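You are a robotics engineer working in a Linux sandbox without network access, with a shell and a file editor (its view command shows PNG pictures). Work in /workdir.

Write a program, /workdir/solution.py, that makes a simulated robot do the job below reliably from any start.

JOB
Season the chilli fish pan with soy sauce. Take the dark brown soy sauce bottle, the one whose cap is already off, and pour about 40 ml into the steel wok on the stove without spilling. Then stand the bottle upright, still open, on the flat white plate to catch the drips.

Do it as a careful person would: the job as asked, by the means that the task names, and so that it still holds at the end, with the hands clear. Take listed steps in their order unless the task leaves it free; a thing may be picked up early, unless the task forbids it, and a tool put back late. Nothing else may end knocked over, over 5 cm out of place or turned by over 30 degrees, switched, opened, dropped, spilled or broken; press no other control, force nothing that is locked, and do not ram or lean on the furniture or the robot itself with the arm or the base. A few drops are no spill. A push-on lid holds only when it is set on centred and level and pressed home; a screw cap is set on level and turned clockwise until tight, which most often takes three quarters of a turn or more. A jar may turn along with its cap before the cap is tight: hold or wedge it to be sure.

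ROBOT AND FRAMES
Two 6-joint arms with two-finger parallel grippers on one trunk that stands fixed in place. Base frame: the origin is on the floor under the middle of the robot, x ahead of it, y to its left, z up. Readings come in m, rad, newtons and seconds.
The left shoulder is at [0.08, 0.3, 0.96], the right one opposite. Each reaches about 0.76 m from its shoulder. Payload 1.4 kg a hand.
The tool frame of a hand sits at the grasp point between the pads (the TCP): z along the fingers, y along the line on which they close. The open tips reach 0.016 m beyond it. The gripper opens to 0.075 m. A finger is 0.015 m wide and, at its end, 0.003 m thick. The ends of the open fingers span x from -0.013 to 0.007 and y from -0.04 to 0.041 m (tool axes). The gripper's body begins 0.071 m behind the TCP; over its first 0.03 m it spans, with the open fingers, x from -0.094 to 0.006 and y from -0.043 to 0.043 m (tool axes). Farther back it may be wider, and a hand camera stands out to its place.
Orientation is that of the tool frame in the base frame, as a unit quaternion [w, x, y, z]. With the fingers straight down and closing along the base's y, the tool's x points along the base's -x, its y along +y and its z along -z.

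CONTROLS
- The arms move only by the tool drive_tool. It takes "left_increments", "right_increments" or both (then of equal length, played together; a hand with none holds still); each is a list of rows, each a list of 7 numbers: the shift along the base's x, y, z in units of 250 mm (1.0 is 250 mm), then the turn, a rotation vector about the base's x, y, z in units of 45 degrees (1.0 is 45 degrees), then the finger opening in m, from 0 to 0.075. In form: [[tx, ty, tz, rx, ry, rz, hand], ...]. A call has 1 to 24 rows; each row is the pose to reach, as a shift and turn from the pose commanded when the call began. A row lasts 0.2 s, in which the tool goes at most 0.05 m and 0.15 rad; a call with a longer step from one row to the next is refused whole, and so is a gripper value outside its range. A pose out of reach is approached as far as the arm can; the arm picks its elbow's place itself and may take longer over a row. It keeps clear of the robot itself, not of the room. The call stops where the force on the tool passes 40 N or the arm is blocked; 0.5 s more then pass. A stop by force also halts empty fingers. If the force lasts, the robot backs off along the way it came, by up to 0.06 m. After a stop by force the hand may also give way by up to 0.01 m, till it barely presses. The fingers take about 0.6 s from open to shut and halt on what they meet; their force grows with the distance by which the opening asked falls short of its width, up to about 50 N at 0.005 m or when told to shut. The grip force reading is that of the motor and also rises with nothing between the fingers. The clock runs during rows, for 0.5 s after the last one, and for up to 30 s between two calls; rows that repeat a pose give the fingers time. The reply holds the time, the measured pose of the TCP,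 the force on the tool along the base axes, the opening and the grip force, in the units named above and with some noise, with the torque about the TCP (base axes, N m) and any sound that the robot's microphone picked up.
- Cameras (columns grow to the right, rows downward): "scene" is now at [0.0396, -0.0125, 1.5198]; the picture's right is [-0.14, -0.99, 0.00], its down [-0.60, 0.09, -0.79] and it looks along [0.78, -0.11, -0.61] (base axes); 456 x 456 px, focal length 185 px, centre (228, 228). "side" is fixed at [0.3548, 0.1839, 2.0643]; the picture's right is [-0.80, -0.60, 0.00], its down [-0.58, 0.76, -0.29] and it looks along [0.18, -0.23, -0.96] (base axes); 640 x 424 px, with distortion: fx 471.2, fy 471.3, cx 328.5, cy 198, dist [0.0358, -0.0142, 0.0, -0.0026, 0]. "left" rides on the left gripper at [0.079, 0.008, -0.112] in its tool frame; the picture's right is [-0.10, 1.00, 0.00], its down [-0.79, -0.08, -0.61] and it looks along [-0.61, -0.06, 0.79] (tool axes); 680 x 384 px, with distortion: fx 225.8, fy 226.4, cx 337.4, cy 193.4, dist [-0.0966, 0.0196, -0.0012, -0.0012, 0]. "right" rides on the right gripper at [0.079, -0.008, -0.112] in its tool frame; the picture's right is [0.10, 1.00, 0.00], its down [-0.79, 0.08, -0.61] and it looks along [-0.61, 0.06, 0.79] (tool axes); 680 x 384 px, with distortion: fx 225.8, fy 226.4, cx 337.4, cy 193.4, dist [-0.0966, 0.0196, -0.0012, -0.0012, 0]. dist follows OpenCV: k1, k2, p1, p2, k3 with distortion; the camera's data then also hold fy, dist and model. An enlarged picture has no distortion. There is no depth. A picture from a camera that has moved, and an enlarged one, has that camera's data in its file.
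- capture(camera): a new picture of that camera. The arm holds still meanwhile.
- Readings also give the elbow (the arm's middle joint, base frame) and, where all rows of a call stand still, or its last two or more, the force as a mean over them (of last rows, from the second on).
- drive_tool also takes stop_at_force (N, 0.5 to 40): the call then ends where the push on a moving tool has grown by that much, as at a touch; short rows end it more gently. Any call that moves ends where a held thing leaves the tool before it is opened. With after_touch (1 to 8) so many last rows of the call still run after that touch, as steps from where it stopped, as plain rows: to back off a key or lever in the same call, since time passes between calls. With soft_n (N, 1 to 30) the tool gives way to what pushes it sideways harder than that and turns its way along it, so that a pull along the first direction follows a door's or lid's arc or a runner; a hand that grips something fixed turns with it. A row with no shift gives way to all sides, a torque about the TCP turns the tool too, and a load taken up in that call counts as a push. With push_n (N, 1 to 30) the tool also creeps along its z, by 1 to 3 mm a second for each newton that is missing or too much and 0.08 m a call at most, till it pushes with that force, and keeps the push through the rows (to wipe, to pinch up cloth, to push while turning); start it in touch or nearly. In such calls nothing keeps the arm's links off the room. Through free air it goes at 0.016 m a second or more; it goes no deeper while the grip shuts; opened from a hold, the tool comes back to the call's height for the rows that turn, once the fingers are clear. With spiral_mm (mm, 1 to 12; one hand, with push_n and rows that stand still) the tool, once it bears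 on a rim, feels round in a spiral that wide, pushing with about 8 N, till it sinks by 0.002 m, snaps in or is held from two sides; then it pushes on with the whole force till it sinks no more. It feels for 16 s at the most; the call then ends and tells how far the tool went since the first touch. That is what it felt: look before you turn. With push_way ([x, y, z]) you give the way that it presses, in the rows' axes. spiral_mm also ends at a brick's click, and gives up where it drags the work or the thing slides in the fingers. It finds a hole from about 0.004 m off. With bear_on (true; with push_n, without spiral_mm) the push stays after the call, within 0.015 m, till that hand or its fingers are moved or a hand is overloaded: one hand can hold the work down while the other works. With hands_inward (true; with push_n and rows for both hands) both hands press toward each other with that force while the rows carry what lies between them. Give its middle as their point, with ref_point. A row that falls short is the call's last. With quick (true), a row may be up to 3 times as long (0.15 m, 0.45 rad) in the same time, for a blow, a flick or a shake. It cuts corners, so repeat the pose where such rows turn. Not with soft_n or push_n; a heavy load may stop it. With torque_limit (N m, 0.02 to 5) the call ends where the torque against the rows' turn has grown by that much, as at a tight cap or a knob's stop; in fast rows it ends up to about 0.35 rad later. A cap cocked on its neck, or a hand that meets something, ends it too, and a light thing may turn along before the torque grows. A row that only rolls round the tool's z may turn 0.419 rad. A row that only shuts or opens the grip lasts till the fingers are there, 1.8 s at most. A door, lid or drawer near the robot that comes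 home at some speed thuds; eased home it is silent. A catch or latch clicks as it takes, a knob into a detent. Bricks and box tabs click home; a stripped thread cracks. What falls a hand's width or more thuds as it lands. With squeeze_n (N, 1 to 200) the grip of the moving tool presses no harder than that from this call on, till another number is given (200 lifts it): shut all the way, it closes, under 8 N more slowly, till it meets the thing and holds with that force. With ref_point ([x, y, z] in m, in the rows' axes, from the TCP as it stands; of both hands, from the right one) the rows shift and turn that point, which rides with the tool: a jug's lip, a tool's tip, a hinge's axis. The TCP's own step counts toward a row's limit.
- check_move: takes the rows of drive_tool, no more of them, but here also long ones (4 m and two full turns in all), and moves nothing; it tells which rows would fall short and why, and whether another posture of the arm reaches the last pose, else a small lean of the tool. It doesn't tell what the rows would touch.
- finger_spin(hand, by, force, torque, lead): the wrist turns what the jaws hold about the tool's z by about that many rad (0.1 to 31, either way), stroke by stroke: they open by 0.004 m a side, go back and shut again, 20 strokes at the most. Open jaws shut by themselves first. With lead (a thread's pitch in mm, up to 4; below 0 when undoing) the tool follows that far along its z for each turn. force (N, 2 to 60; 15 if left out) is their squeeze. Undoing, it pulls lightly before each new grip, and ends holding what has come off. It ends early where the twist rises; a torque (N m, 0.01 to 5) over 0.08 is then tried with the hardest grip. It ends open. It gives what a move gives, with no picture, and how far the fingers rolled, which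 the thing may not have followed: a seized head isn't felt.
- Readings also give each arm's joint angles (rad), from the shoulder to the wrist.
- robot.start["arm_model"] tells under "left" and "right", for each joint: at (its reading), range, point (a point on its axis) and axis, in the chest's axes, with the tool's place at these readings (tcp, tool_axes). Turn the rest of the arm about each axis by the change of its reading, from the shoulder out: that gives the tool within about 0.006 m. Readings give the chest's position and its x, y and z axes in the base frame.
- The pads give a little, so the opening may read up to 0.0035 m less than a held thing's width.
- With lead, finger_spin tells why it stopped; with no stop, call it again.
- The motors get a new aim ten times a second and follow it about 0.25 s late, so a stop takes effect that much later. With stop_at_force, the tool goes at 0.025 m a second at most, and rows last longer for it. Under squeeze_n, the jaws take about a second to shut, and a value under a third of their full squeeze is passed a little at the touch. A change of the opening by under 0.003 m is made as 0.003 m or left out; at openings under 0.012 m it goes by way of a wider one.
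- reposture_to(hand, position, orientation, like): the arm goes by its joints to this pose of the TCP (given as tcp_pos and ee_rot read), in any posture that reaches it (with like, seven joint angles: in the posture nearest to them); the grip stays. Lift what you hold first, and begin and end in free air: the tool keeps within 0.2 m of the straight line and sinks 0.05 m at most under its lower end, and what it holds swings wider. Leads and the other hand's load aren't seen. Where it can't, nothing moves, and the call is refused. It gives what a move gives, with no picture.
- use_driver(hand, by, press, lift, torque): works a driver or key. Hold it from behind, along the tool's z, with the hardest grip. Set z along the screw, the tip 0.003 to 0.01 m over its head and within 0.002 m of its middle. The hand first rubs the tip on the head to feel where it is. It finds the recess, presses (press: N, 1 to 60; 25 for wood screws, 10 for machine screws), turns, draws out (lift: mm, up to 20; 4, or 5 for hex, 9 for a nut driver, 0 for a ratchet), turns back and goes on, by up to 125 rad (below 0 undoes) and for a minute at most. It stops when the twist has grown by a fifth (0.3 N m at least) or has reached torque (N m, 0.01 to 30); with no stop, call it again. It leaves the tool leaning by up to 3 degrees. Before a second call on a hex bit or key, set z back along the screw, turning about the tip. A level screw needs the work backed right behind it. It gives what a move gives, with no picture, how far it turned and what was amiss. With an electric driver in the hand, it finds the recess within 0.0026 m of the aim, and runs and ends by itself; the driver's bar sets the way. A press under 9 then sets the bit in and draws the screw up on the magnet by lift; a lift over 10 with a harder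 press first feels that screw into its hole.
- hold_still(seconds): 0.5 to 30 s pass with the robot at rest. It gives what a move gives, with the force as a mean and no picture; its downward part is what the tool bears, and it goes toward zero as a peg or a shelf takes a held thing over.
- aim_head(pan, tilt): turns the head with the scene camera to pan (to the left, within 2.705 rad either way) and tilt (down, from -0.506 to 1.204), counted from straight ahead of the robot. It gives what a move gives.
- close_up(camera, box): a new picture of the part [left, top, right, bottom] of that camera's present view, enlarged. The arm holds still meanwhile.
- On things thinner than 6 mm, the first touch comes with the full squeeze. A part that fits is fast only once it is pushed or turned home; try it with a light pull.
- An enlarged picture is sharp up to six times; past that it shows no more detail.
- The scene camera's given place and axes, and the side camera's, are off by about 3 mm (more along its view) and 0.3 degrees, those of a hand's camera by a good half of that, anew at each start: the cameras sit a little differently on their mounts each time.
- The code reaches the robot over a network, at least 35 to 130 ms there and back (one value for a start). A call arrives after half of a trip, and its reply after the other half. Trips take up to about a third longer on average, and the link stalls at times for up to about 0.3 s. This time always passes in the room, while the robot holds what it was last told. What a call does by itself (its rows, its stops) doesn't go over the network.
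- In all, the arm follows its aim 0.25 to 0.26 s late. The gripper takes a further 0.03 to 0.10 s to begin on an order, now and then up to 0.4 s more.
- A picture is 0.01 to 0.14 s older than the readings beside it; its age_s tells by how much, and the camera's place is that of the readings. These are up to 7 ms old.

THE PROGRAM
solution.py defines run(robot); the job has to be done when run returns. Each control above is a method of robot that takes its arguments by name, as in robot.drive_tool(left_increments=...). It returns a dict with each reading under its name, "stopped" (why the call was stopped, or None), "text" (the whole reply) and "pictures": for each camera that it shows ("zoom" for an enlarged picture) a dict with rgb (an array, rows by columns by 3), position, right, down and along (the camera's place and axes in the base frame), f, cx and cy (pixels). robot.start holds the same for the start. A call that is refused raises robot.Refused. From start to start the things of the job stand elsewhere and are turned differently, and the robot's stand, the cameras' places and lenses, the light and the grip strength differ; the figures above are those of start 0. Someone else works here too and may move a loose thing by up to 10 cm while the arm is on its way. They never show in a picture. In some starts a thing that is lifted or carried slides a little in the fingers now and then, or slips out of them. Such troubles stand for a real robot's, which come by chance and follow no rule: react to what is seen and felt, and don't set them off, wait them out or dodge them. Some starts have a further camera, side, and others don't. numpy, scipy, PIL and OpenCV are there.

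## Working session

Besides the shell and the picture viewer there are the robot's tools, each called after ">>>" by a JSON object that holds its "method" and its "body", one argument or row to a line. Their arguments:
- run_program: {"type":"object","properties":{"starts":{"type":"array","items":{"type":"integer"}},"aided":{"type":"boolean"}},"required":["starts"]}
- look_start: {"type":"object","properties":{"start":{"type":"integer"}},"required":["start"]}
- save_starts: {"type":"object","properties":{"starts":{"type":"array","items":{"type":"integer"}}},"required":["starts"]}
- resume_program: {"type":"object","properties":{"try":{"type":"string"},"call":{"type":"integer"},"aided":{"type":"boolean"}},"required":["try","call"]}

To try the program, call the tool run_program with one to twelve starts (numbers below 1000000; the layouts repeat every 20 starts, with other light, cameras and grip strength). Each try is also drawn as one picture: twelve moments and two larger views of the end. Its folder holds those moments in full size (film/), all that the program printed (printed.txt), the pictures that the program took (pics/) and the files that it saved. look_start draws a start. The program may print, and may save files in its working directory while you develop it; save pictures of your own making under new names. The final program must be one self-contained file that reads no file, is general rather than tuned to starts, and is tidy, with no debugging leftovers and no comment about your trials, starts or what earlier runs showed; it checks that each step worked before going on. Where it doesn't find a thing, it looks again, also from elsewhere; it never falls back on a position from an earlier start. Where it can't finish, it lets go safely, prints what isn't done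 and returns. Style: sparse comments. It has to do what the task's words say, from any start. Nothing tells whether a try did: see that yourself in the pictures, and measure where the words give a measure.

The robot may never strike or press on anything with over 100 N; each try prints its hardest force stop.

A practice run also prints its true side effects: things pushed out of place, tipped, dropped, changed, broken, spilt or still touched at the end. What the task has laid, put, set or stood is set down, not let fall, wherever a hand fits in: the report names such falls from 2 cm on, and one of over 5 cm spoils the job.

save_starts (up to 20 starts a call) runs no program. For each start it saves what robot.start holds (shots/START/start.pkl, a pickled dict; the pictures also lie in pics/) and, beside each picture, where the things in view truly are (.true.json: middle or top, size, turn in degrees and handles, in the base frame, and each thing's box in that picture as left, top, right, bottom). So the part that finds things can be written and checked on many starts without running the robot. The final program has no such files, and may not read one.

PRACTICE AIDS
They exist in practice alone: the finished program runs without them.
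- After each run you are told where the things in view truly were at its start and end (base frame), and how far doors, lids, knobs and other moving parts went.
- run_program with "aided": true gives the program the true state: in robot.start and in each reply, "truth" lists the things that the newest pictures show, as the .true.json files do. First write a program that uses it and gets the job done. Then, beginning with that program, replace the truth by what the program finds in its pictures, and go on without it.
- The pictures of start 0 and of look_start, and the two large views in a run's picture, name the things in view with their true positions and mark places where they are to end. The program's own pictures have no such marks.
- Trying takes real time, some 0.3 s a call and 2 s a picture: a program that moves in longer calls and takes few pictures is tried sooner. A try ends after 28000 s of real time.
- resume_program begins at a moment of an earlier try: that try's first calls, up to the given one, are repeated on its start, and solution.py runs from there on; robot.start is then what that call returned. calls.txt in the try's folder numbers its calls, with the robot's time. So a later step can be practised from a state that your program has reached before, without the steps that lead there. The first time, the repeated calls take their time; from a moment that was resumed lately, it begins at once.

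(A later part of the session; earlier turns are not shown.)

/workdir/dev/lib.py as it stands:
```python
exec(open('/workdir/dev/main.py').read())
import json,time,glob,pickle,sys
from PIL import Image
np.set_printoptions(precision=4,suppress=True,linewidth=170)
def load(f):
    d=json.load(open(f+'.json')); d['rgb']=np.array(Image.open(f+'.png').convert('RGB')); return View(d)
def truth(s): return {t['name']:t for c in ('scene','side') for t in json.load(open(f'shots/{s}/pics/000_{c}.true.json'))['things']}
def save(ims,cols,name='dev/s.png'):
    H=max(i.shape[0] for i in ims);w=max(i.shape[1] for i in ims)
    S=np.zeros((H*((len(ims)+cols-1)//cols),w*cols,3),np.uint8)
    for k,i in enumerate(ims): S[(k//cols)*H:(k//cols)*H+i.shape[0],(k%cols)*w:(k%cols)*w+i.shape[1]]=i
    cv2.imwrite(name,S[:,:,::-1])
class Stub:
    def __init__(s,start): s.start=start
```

View /workdir/dev/s.png

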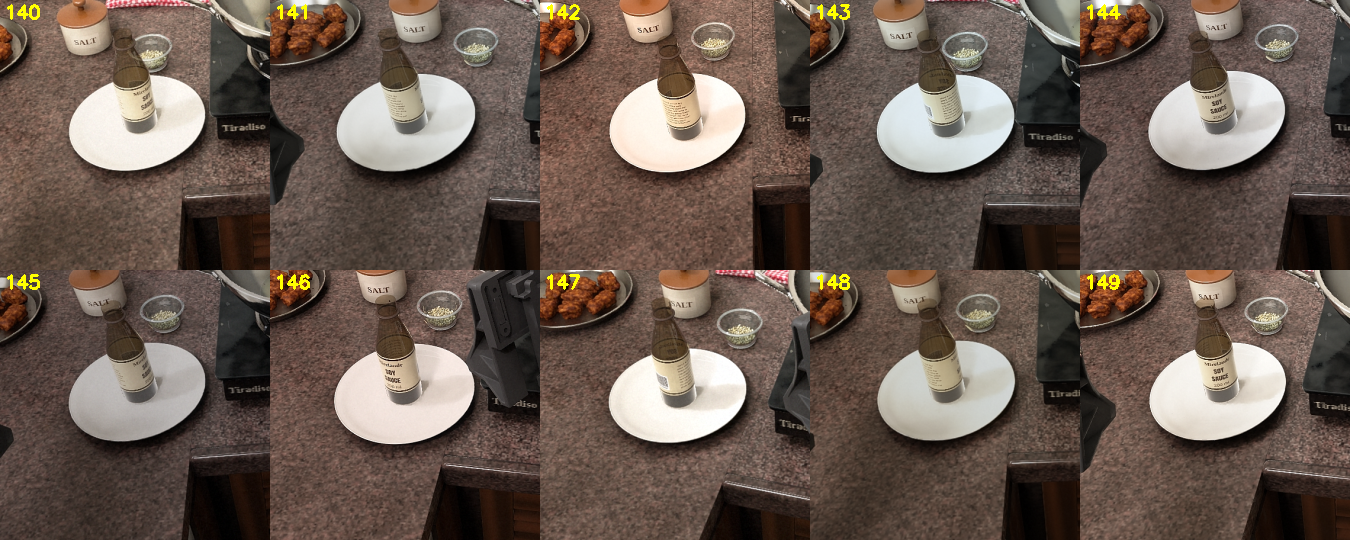

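```bash
cd /workdir && cat dev/t28.py; ls runs | tail -15; sed -n 1,400p solution.py
```

```text
exec(open('dev/lib.py').read())
ims=[]
for d in sorted(glob.glob('runs/%s*'%sys.argv[1])):
    fs=sorted(glob.glob(d+'/pics/*zoom.png'))
    im=cv2.resize(np.array(Image.open(fs[-1]).convert('RGB')),(270,270),interpolation=cv2.INTER_AREA)
    cv2.putText(im,d.split('start')[1],(4,18),0,0.6,(255,255,0),2); ims.append(im)
save(ims,5)
029_start135
029_start136
029_start137
029_start138
029_start139
030_start140
030_start141
030_start142
030_start143
030_start144
030_start145
030_start146
030_start147
030_start148
030_start149
"""Pour about 40 ml of soy sauce into the wok, then stand the open bottle on the white plate."""
import cv2
import numpy as np
from scipy.ndimage import gaussian_filter1d, grey_opening, maximum_filter, maximum_filter1d
from scipy.optimize import brentq, least_squares
from scipy.spatial.transform import Rotation

UP = np.array([0.0, 0.0, 1.0])
DOSE_ML, ENOUGH_ML = 40.0, 36.0

# Sizes and heights of the things, in m; heights on the bottle count from its foot.
COUNTER = 0.91
PLATE_R, FLAT_R, PLATE_TOP, PLATE_FLOOR = 0.1, 0.068, 0.929, 0.916
WOK_R, WOK_RIM = 0.149, 1.116
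HANDLES_R, HANDLES_TOP = 0.2, 1.131
BOTTLE_R, BOTTLE_H, MOUTH_R = 0.026, 0.168, 0.0116
STRIPES = np.array([0.031, 0.0895])
BORE = ([0.003, 0.095, 0.103, 0.118, 0.133, 0.145, BOTTLE_H],
        [0.023, 0.023, 0.0221, 0.0179, 0.0137, MOUTH_R, MOUTH_R])
SAUCE_R, SAUCE_FLOOR = 0.0218, 0.0048

GRIP_H, GRIP_PITCH, STAND_OFF = 0.075, np.radians(21), 0.085
OPEN, PARK_R, PARK_Z, OVER_Z, CARRY_Z = 0.075, 0.25, 1.17, 1.115, 1.05
EASY_REACH, POUR_LEAD = 0.69, 0.065

# Balls (x, y, z, radius) that outline the hand, its camera and the wrist, in tool axes.
HAND = np.array(
    [[x, y, z, 0.003] for x in (-0.094, -0.044, 0.006) for y in (-0.043, 0.043) for z in (-0.071, -0.11)]
    + [[x, y, z, 0.003] for x, z in ((-0.003, 0.014), (-0.05, -0.03), (0.006, -0.03)) for y in (-0.04, 0.04)]
    + [[0.079, 0, -0.117, 0.02], [0.03, 0, -0.125, 0.012], [-0.1, 0, -0.1, 0.018],
       [-0.044, 0, -0.135, 0.036], [-0.044, 0, -0.17, 0.042]])


class Failed(Exception):
    """The job can't go on."""


class Blocked(Failed):
    """The arm has met something."""


class OutOfReach(Failed):
    """A place is too far for this arm."""


class Slipped(Exception):
    """The bottle has slid too far in the fingers, or out of them."""


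# ---------------------------------------------------------------- geometry

def norm(v):
    return np.linalg.norm(v, axis=-1)


def unit(v):
    v = np.asarray(v, float)
    return v / norm(v)[..., None]


def rot(v):
    return Rotation.from_rotvec(v).as_matrix()


def rotvec(R):
    return Rotation.from_matrix(R).as_rotvec()


def heading(angle):
    return np.stack([np.cos(angle), np.sin(angle), np.zeros_like(angle)], -1)


def at_height(p, z):
    return np.array([p[0], p[1], z])


def angle_between(a, b):
    return np.arccos(np.clip(a @ b, -1, 1))


def segment_distance(points, a, b):
    t = np.clip((points - a) @ (b - a) / ((b - a) @ (b - a)), 0, 1)
    return norm(points - a - t[..., None] * (b - a))


def along_sight(view, point, z):
    """The point at height z that the camera sees in line with this one."""
    return view.pos + (point - view.pos) * (z - view.pos[2]) / (point[2] - view.pos[2])


def side_grip(azimuth):
    """Tool axes for taking an upright bottle from the side."""
    z = heading(azimuth) * np.cos(GRIP_PITCH) - UP * np.sin(GRIP_PITCH)
    y = np.cross(UP, heading(azimuth))
    return np.column_stack([np.cross(y, z), y, z])


# The bottle's foot and axis in tool axes, as it is meant to sit in the hand.
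GRIP = side_grip(0.0).T @ [-0.003, 0.0, -GRIP_H], side_grip(0.0).T @ UP


# ---------------------------------------------------------------- pictures

class View:
    """A picture with its camera."""

    def __init__(self, picture):
        self.img = np.asarray(picture["rgb"], np.float32)
        self.size = np.array(self.img.shape[1::-1])
        self.pos = np.array(picture["position"], float)
        self.axes = Rotation.from_matrix(np.column_stack([picture[k] for k in ("right", "down", "along")])).as_matrix()
        self.f = np.array([picture["f"], picture.get("fy", picture["f"])])
        self.c = np.array([picture["cx"], picture["cy"]]) - 0.5
        self.dist = picture.get("dist")

    def project(self, points):
        d = (np.asarray(points) - self.pos) @ self.axes
        n = d[..., :2] / np.maximum(d[..., 2:], 1e-3)
        if self.dist is not None:
            k1, k2, p1, p2, k3 = self.dist
            x, y = n[..., 0], n[..., 1]
            r2 = np.minimum(x * x + y * y, 4.0)
            k = 1 + r2 * (k1 + r2 * (k2 + r2 * k3))
            n = np.stack([x * k + 2 * p1 * x * y + p2 * (r2 + 2 * x * x),
                          y * k + 2 * p2 * x * y + p1 * (r2 + 2 * y * y)], -1)
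        return n * self.f + self.c

    def rays(self, uv):
        n = (uv - self.c) / self.f
        if self.dist is not None:
            n = cv2.undistortPoints(n[:, None], np.eye(3), np.asarray(self.dist, float))[:, 0]
        return unit(np.c_[n, np.ones(len(n))] @ self.axes.T)

    def inside(self, uv, margin=1):
        return ((uv > margin) & (uv < self.size - 1 - margin)).all(-1)

    def log_gray(self, blur=0.0):
        gray = self.img.mean(2)
        return np.log((cv2.GaussianBlur(gray, (0, 0), blur) if blur else gray) + 8)


def sample(img, uv):
    n = uv.size // 2
    grid = np.zeros((-(-n // 1000) * 1000, 2), np.float32)
    grid[:n] = uv.reshape(-1, 2)
    out = cv2.remap(img, grid.reshape(-1, 1000, 2), None, cv2.INTER_LINEAR, borderMode=cv2.BORDER_REPLICATE)
    return out.reshape((-1,) + img.shape[2:])[:n].reshape(uv.shape[:-1] + img.shape[2:])


def lattice(centre, directions, spans, steps):
    ticks = [np.arange(-span, span + 1e-6, step) for span, step in zip(spans, steps)]
    return centre + np.stack(np.meshgrid(*ticks, indexing="ij"), -1) @ np.array(directions)


def workspace(z, step):
    return lattice([0.52, 0.0, z], np.eye(3)[:2], (0.38, 0.85), (step, step))


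def peaks(grid, score, size, count):
    """The best local maxima, as (score, point)."""
    found = np.flatnonzero(score == maximum_filter(score, size))
    found = found[np.argsort(-score.ravel()[found])[:count]]
    return list(zip(score.ravel()[found], grid.reshape(-1, 3)[found]))


# ---------------------------------------------------------------- plate and wok

def ring(count):
    return heading(np.arange(count) * 2 * np.pi / count)


def disc_guesses(view, radius, z):
    gray, grid = view.log_gray(0.7), workspace(z, 0.008)

    def at(r):
        return sample(gray, view.project(grid[:, :, None] + r * ring(32)))

    edge = np.clip(at(radius - 0.008) - at(radius + 0.012), -0.3, 0.7).mean(-1)
    score = edge + 0.3 * at(0.5 * radius).mean(-1)
    return [p for _, p in peaks(grid, np.where(view.inside(view.project(grid), 5), score, -9), 9, 4)]


def fit_disc(view, guess, radius, span):
    """Centre of a bright level rim near the guess, and the share of it that is seen."""
    gray, spokes = view.log_gray(0.8), ring(120)
    grid = lattice(guess, np.eye(3)[:2], (span, span), (0.003, 0.003))
    inner, outer = (sample(gray, view.project(grid[:, :, None] + (radius + d) * spokes[::3])) for d in (-0.004, 0.005))
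    centre = peaks(grid, np.clip(inner - outer, -0.2, 0.5).mean(-1), 3, 1)[0][1]
    for reach in (6, 3):
        uv = view.project(centre + radius * spokes)
        normal = unit(np.roll(uv, -1, 0) - np.roll(uv, 1, 0))[:, ::-1] * [1, -1]
        normal *= np.sign(((uv - uv.mean(0)) * normal).sum(1))[:, None]
        shifts = np.arange(-reach, reach + 0.1, 0.25)
        drop = np.subtract(*(sample(gray, uv[:, None] + (shifts + d)[:, None] * normal[:, None]) for d in (-1.5, 1.5)))
        seen = (drop.max(1) > 0.25) & view.inside(uv, 3)
        edge = uv + shifts[drop.argmax(1), None] * normal

        def miss(c):
            return ((view.project(c + radius * spokes) - edge) * normal).sum(1)[seen]

        centre = least_squares(lambda c: np.r_[miss(c), (c[2] - guess[2]) / 0.003], centre,
                               loss="cauchy", x_scale=0.01).x
    share = np.sum(np.abs(miss(centre)) < 1.2) / len(spokes) * (abs(centre[2] - guess[2]) < 0.025)
    return along_sight(view, centre, guess[2]), share


def skimmer_points(wok, way, reach):
    """Points on the skimmer that leans in the wok, by their distance from the wok's middle."""
    rise = np.interp(reach, [0.02, 0.18, 0.255], [-0.072, 0.03, 0.064])
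    return wok + np.asarray(reach)[:, None] * heading(way)[..., None, :] + rise[:, None] * UP


def find_skimmer(view, wok):
    """The way that the skimmer's handle points, a long streak that is bright outside the rim; None if unclear."""
    ways, reach = np.radians(np.arange(-180, 180, 1.0)), np.linspace(0.05, 0.24, 39)
    across = np.arange(-0.02, 0.0201, 0.001)[:, None, None] * heading(ways + np.pi / 2)[:, None, None]
    uv = view.project(skimmer_points(wok, ways, reach)[:, None] + across)
    strips, uv = sample(view.log_gray(0.8), uv), uv[:, 14:-14]
    leads = (strips[:, 14:-14] - np.array([strips[:, :-28], strips[:, 28:]])) * view.inside(uv)
    outside = np.clip(leads.min(0), 0, 0.4)[..., reach > 0.165].mean(-1)
    within = np.clip(np.maximum(leads.min(0), -leads.max(0)), 0, 0.25)[..., reach < 0.14].mean(-1)
    length = norm(uv[:, 6, -1] - uv[:, 6, 0])
    score = (outside + within).max(1) * np.minimum(1, 2.5 * length / length.max())
    return ways[score.argmax()] if score.max() > 0.3 else None


# ---------------------------------------------------------------- bottle

def facing(view, feet, axis):
    """Directions across the bottle, toward the camera and sideways, and the camera's distance."""
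    out = view.pos - feet
    out = out - (out @ axis)[..., None] * axis
    return unit(out), np.cross(axis, unit(out)), norm(out)


def on_label(view, feet, axis, angles, heights, radius=BOTTLE_R):
    """Pixels of the bottle's wall, by height and by angle from the side that faces the camera."""
    front, side, _ = facing(view, feet, axis)
    a = np.radians(angles)[:, None]
    wall = feet[..., None, :] + radius * (np.cos(a) * front[..., None, :] + np.sin(a) * side[..., None, :])
    return view.project(wall[..., None, :, :] + np.asarray(heights)[:, None, None] * axis)


def bottle_guesses(view):
    """Places where a beige label stands between darker things."""
    r, g, b = np.log(cv2.GaussianBlur(view.img, (0, 0), 0.6) + 8).transpose(2, 0, 1)
    features, grid = np.dstack([(r + g + b) / 3, g - b - 0.5 * (r - g)]), workspace(COUNTER, 0.005)

    def at(*where):
        return sample(features, on_label(view, grid, UP, *where)).mean((2, 3))

    rest = [at([-25, 25], [0.012]), at([-25, 25], [0.108]), *(at([a], [0.045, 0.075], 0.04) for a in (-90, 90))]
    lead = at([-45, -15, 15, 45], [0.042, 0.06, 0.08]) - np.array(rest)
    brighter = np.clip(lead[:2, ..., 0], -1, 0.9).sum(0) + np.clip(lead[2:, ..., 0], 0, 0.25).sum(0)
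    score = brighter + 6 * np.clip(lead[[0, 2, 3], ..., 1], -0.1, 0.12).sum(0)
    return [p for _, p in peaks(grid, np.where(view.inside(view.project(grid + 0.06 * UP), 5), score, -9), 11, 6)]


def stripe_score(view, gray, feet, axis):
    heights = STRIPES[[0, 0, 0, 1, 1, 1]] + [-0.0022, 0, 0.0032, -0.0032, 0, 0.0022]
    uv = on_label(view, feet, axis, [-52, -27, 0, 27, 52], heights)
    v = np.moveaxis(sample(gray, uv), -2, 0)
    low, high = (np.clip(np.minimum(v[rim] + 0.15, v[label]) - v[stripe], -0.2, 0.5).mean(-1)
                 for rim, stripe, label in ((0, 1, 2), (5, 4, 3)))
    return (low + high + np.minimum(low, high)) * view.inside(uv[..., [1, 4], 2, :]).all(-1)


def stripe_pixels(view, gray, foot, axis, reach):
    """Rows of (column, row, height on the bottle) along the label's two dark stripes."""
    angles, shifts, found = np.linspace(-64, 64, 21), np.arange(-reach, reach, 0.0001), []
    for height in STRIPES:
        uv = [on_label(view, foot, axis, angles, height + shifts + d) for d in (-0.002, -0.0008, 0, 0.0008, 0.002)]
        v = sample(gray, np.array(uv))
        dip = np.minimum(v[0], v[4]) - v[1:4].mean(0)
        best = uv[2][gaussian_filter1d(dip, 3, axis=0).argmax(0), np.arange(len(angles))]
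        found += [(*p, height) for p in best[(dip.max(0) > 0.15) & view.inside(best)]]
    return np.array(found).reshape(-1, 3)


def outline_pixels(view, soft, foot, axis, reach):
    front, side, distance = facing(view, foot, axis)
    heights, shifts, found = np.linspace(0.008, 0.09, 24), np.arange(-reach, reach, 0.0001), []
    radii = np.where(heights < STRIPES[0] - 0.003, BOTTLE_R - 0.0005, BOTTLE_R)
    for sign in (-1, 1):
        out = BOTTLE_R / distance * front + sign * np.sqrt(1 - (BOTTLE_R / distance) ** 2) * side
        points = foot + heights[:, None, None] * axis + (radii[:, None] + shifts)[..., None] * out
        step = norm(np.subtract(*(sample(soft, view.project(points + d * out)) for d in (-0.0005, 0.0005))))
        step = gaussian_filter1d(step, 0.8, axis=0) * np.exp(-0.3 * (shifts / reach) ** 2)
        best = np.c_[view.project(points[np.arange(len(heights)), step.argmax(1)]), radii]
        found.append(best[(step.max(1) > 0.6) & view.inside(best[:, :2])])
    return np.vstack(found)


def fit_bottle(view, foot, axis, lean):
    """Refine a bottle's foot, and its axis within about the lean, on its stripes and outline; rates the fit, too."""
    gray, soft = view.log_gray(), cv2.GaussianBlur(np.sqrt(view.img), (0, 0), 0.6)
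    across, x = np.array(facing(view, foot, axis)[:2]), np.zeros(5)

    def pose(x):
        slope = lean * x[3:] @ across
        return foot + x[:3] - 0.06 * slope, unit(axis + slope)

    for reach in (0.005, 0.0025, 0.0012):
        arcs = stripe_pixels(view, gray, *pose(x), min(reach, 0.003))
        sides = outline_pixels(view, soft, *pose(x), reach)
        if len(arcs) < 10:
            return foot, axis, 0.0
        rays, n = view.rays(np.vstack([arcs, sides])[:, :2]), len(arcs)

        def miss(x):
            f, a = pose(x)
            height, climb = (view.pos - f) @ a, rays @ a
            origin, flat = view.pos - f - height * a, rays - climb[:, None] * a
            nearest = -(flat @ origin) / norm(flat) ** 2
            radius = norm(origin + nearest[:, None] * flat)
            hit = nearest - np.sqrt(np.maximum(BOTTLE_R ** 2 - radius ** 2, 1e-7)) / norm(flat)
            return 1000 * np.r_[(height + climb * hit)[:n] - arcs[:, 2], radius[n:] - sides[:, 2]]

        x = least_squares(lambda x: np.r_[miss(x), x[:3] / 0.1, 0.2 * x[3:]], x, loss="cauchy",
                          f_scale=200 * reach, x_scale=[0.01] * 3 + [1.0] * 2, max_nfev=25).x
    good = np.abs(miss(x)) < 0.5
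    stripes, outline = good[:n].sum() / 42, min(1, good[n:].sum() / 32)
    # With a known axis the stripes nearly suffice, which helps where the outline fades against the white plate.
    return *pose(x), min(stripes, outline) if lean else 0.75 * stripes + 0.25 * outline


def find_bottle(view, foot, axis, spans, steps, leans=(0.0,), lean=0.1):
    """Foot and axis of the bottle within the spans (toward the camera, sideways, along it), or None."""
    gray, (front, side, _) = view.log_gray(), facing(view, foot, axis)
    grid, starts = lattice(foot, [front, side, axis], spans, steps), []
    for slope in leans:
        feet, a = grid - 0.06 * slope * side, unit(axis + slope * side)
        starts += [(*peak, a) for peak in peaks(feet, np.array([stripe_score(view, gray, f, a) for f in feet]), 5, 2)]
    starts.sort(key=lambda start: -start[0])
    *pose, share = max((fit_bottle(view, f, a, lean) for _, f, a in starts[:3]), key=lambda fit: fit[2])
    return pose if share > 0.6 else None


def looks_like_soy(view, foot, axis):
    """Other bottles have the same shape, but blue or green print, or red contents."""
    def redness(heights):
        rgb = np.median(sample(view.img, on_label(view, foot, axis, np.arange(-45, 46, 5), heights)), (0, 1))
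        return np.log((rgb[0] + 8) / (rgb[1] + 8))

    label = redness(np.linspace(0.036, 0.084, 12))
    return redness(STRIPES) > label - 0.06 and redness([0.01, 0.015, 0.02]) < label + 0.45


# ---------------------------------------------------------------- sauce

def sauce_ml(level, tilt):
    """What the bottle holds at this tilt with the sauce's surface this high above its foot's middle."""
    heights = np.linspace(BORE[0][0], BOTTLE_H, 200)
    radii = np.interp(heights, *BORE)
    y = np.clip((level - heights * np.cos(tilt)) / np.sin(tilt) / radii, -1, 1)
    return 1e6 * np.mean(radii ** 2 * (np.arccos(-y) + y * np.sqrt(1 - y * y))) * (heights[-1] - heights[0])


def brim_ml(tilt):
    """What the bottle holds at this tilt with the sauce at its lip."""
    return sauce_ml(BOTTLE_H * np.cos(tilt) - MOUTH_R * np.sin(tilt), tilt)


def brim_tilt(ml):
    return brentq(lambda tilt: brim_ml(tilt) - np.clip(ml, 2, 180), 0.5, 2.2)


def see_sauce(view, foot, axis, up):
    """The ml in the tilted bottle, from the outline of the sauce's surface below the label; None if unclear."""
    tilt, top = angle_between(axis, up), unit(up - (up @ axis) * axis)
    near = np.cross(axis, top) * np.sign(np.cross(axis, top) @ (view.pos - foot))
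    levels = np.arange(-0.0205, 0.0205, 0.0001) * np.sin(tilt) + 0.015 * np.cos(tilt)
    soft = cv2.GaussianBlur(view.img, (0, 0), 0.8)

    def strip(heights, across):
        y = (levels[:, None] - heights * np.cos(tilt)) / np.sin(tilt)
        depth = np.sqrt(np.maximum(SAUCE_R ** 2 - y * y, 0))
        uv = view.project(foot + heights[:, None] * axis + y[..., None] * top + (depth * across)[..., None] * near)
        rgb = sample(soft, uv)
        light = np.log(rgb[..., 0] + 8)
        glare = maximum_filter1d((light - grey_opening(light, (17, 1)) > 0.3) & (rgb.min(-1) > 190), 5, axis=0)
        return light, rgb[..., 0] - rgb[..., 2], ~glare & view.inside(uv) & (depth > 0.006)

    def rise(light, warmth, usable):
        both = usable[8:] & usable[:-8]
        step = np.clip(light[8:] - light[:-8], -0.3, 1.2) + np.clip((warmth[8:] - warmth[:-8]) / brown, -0.3, 1.0)
        return gaussian_filter1d((step * both).sum(1) / np.maximum(both.sum(1), 15), 2)

    # Empty glass is bright and brown; the sauce is dark, and grey where it mirrors the room.
    front = strip(np.linspace(0.006, 0.025, 40), 1.0)
    back = strip(np.r_[np.full(25, SAUCE_FLOOR), np.linspace(0.006, 0.014, 15)],
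                 np.r_[np.linspace(0.6, -0.9, 25), -np.ones(15)])
    cold, warm = np.percentile(front[1], [10, 95])
    brown = max(warm - cold, 20)
    glass_below = np.cumsum((front[1] > cold + 0.6 * brown).mean(1) > 0.5)[4:-4]
    from_above = np.clip(((view.pos - foot) @ up - levels[4:-4]) / 0.01, 0, 1)
    behind = from_above * rise(0.3 * back[0], *back[1:])
    score = rise(*front) + 1.2 * maximum_filter1d(behind, 41) + 0.3 * behind
    best = (score - glass_below / 60).argmax()
    if score[best] < 0.5 or not 8 < best < len(score) - 9:
```

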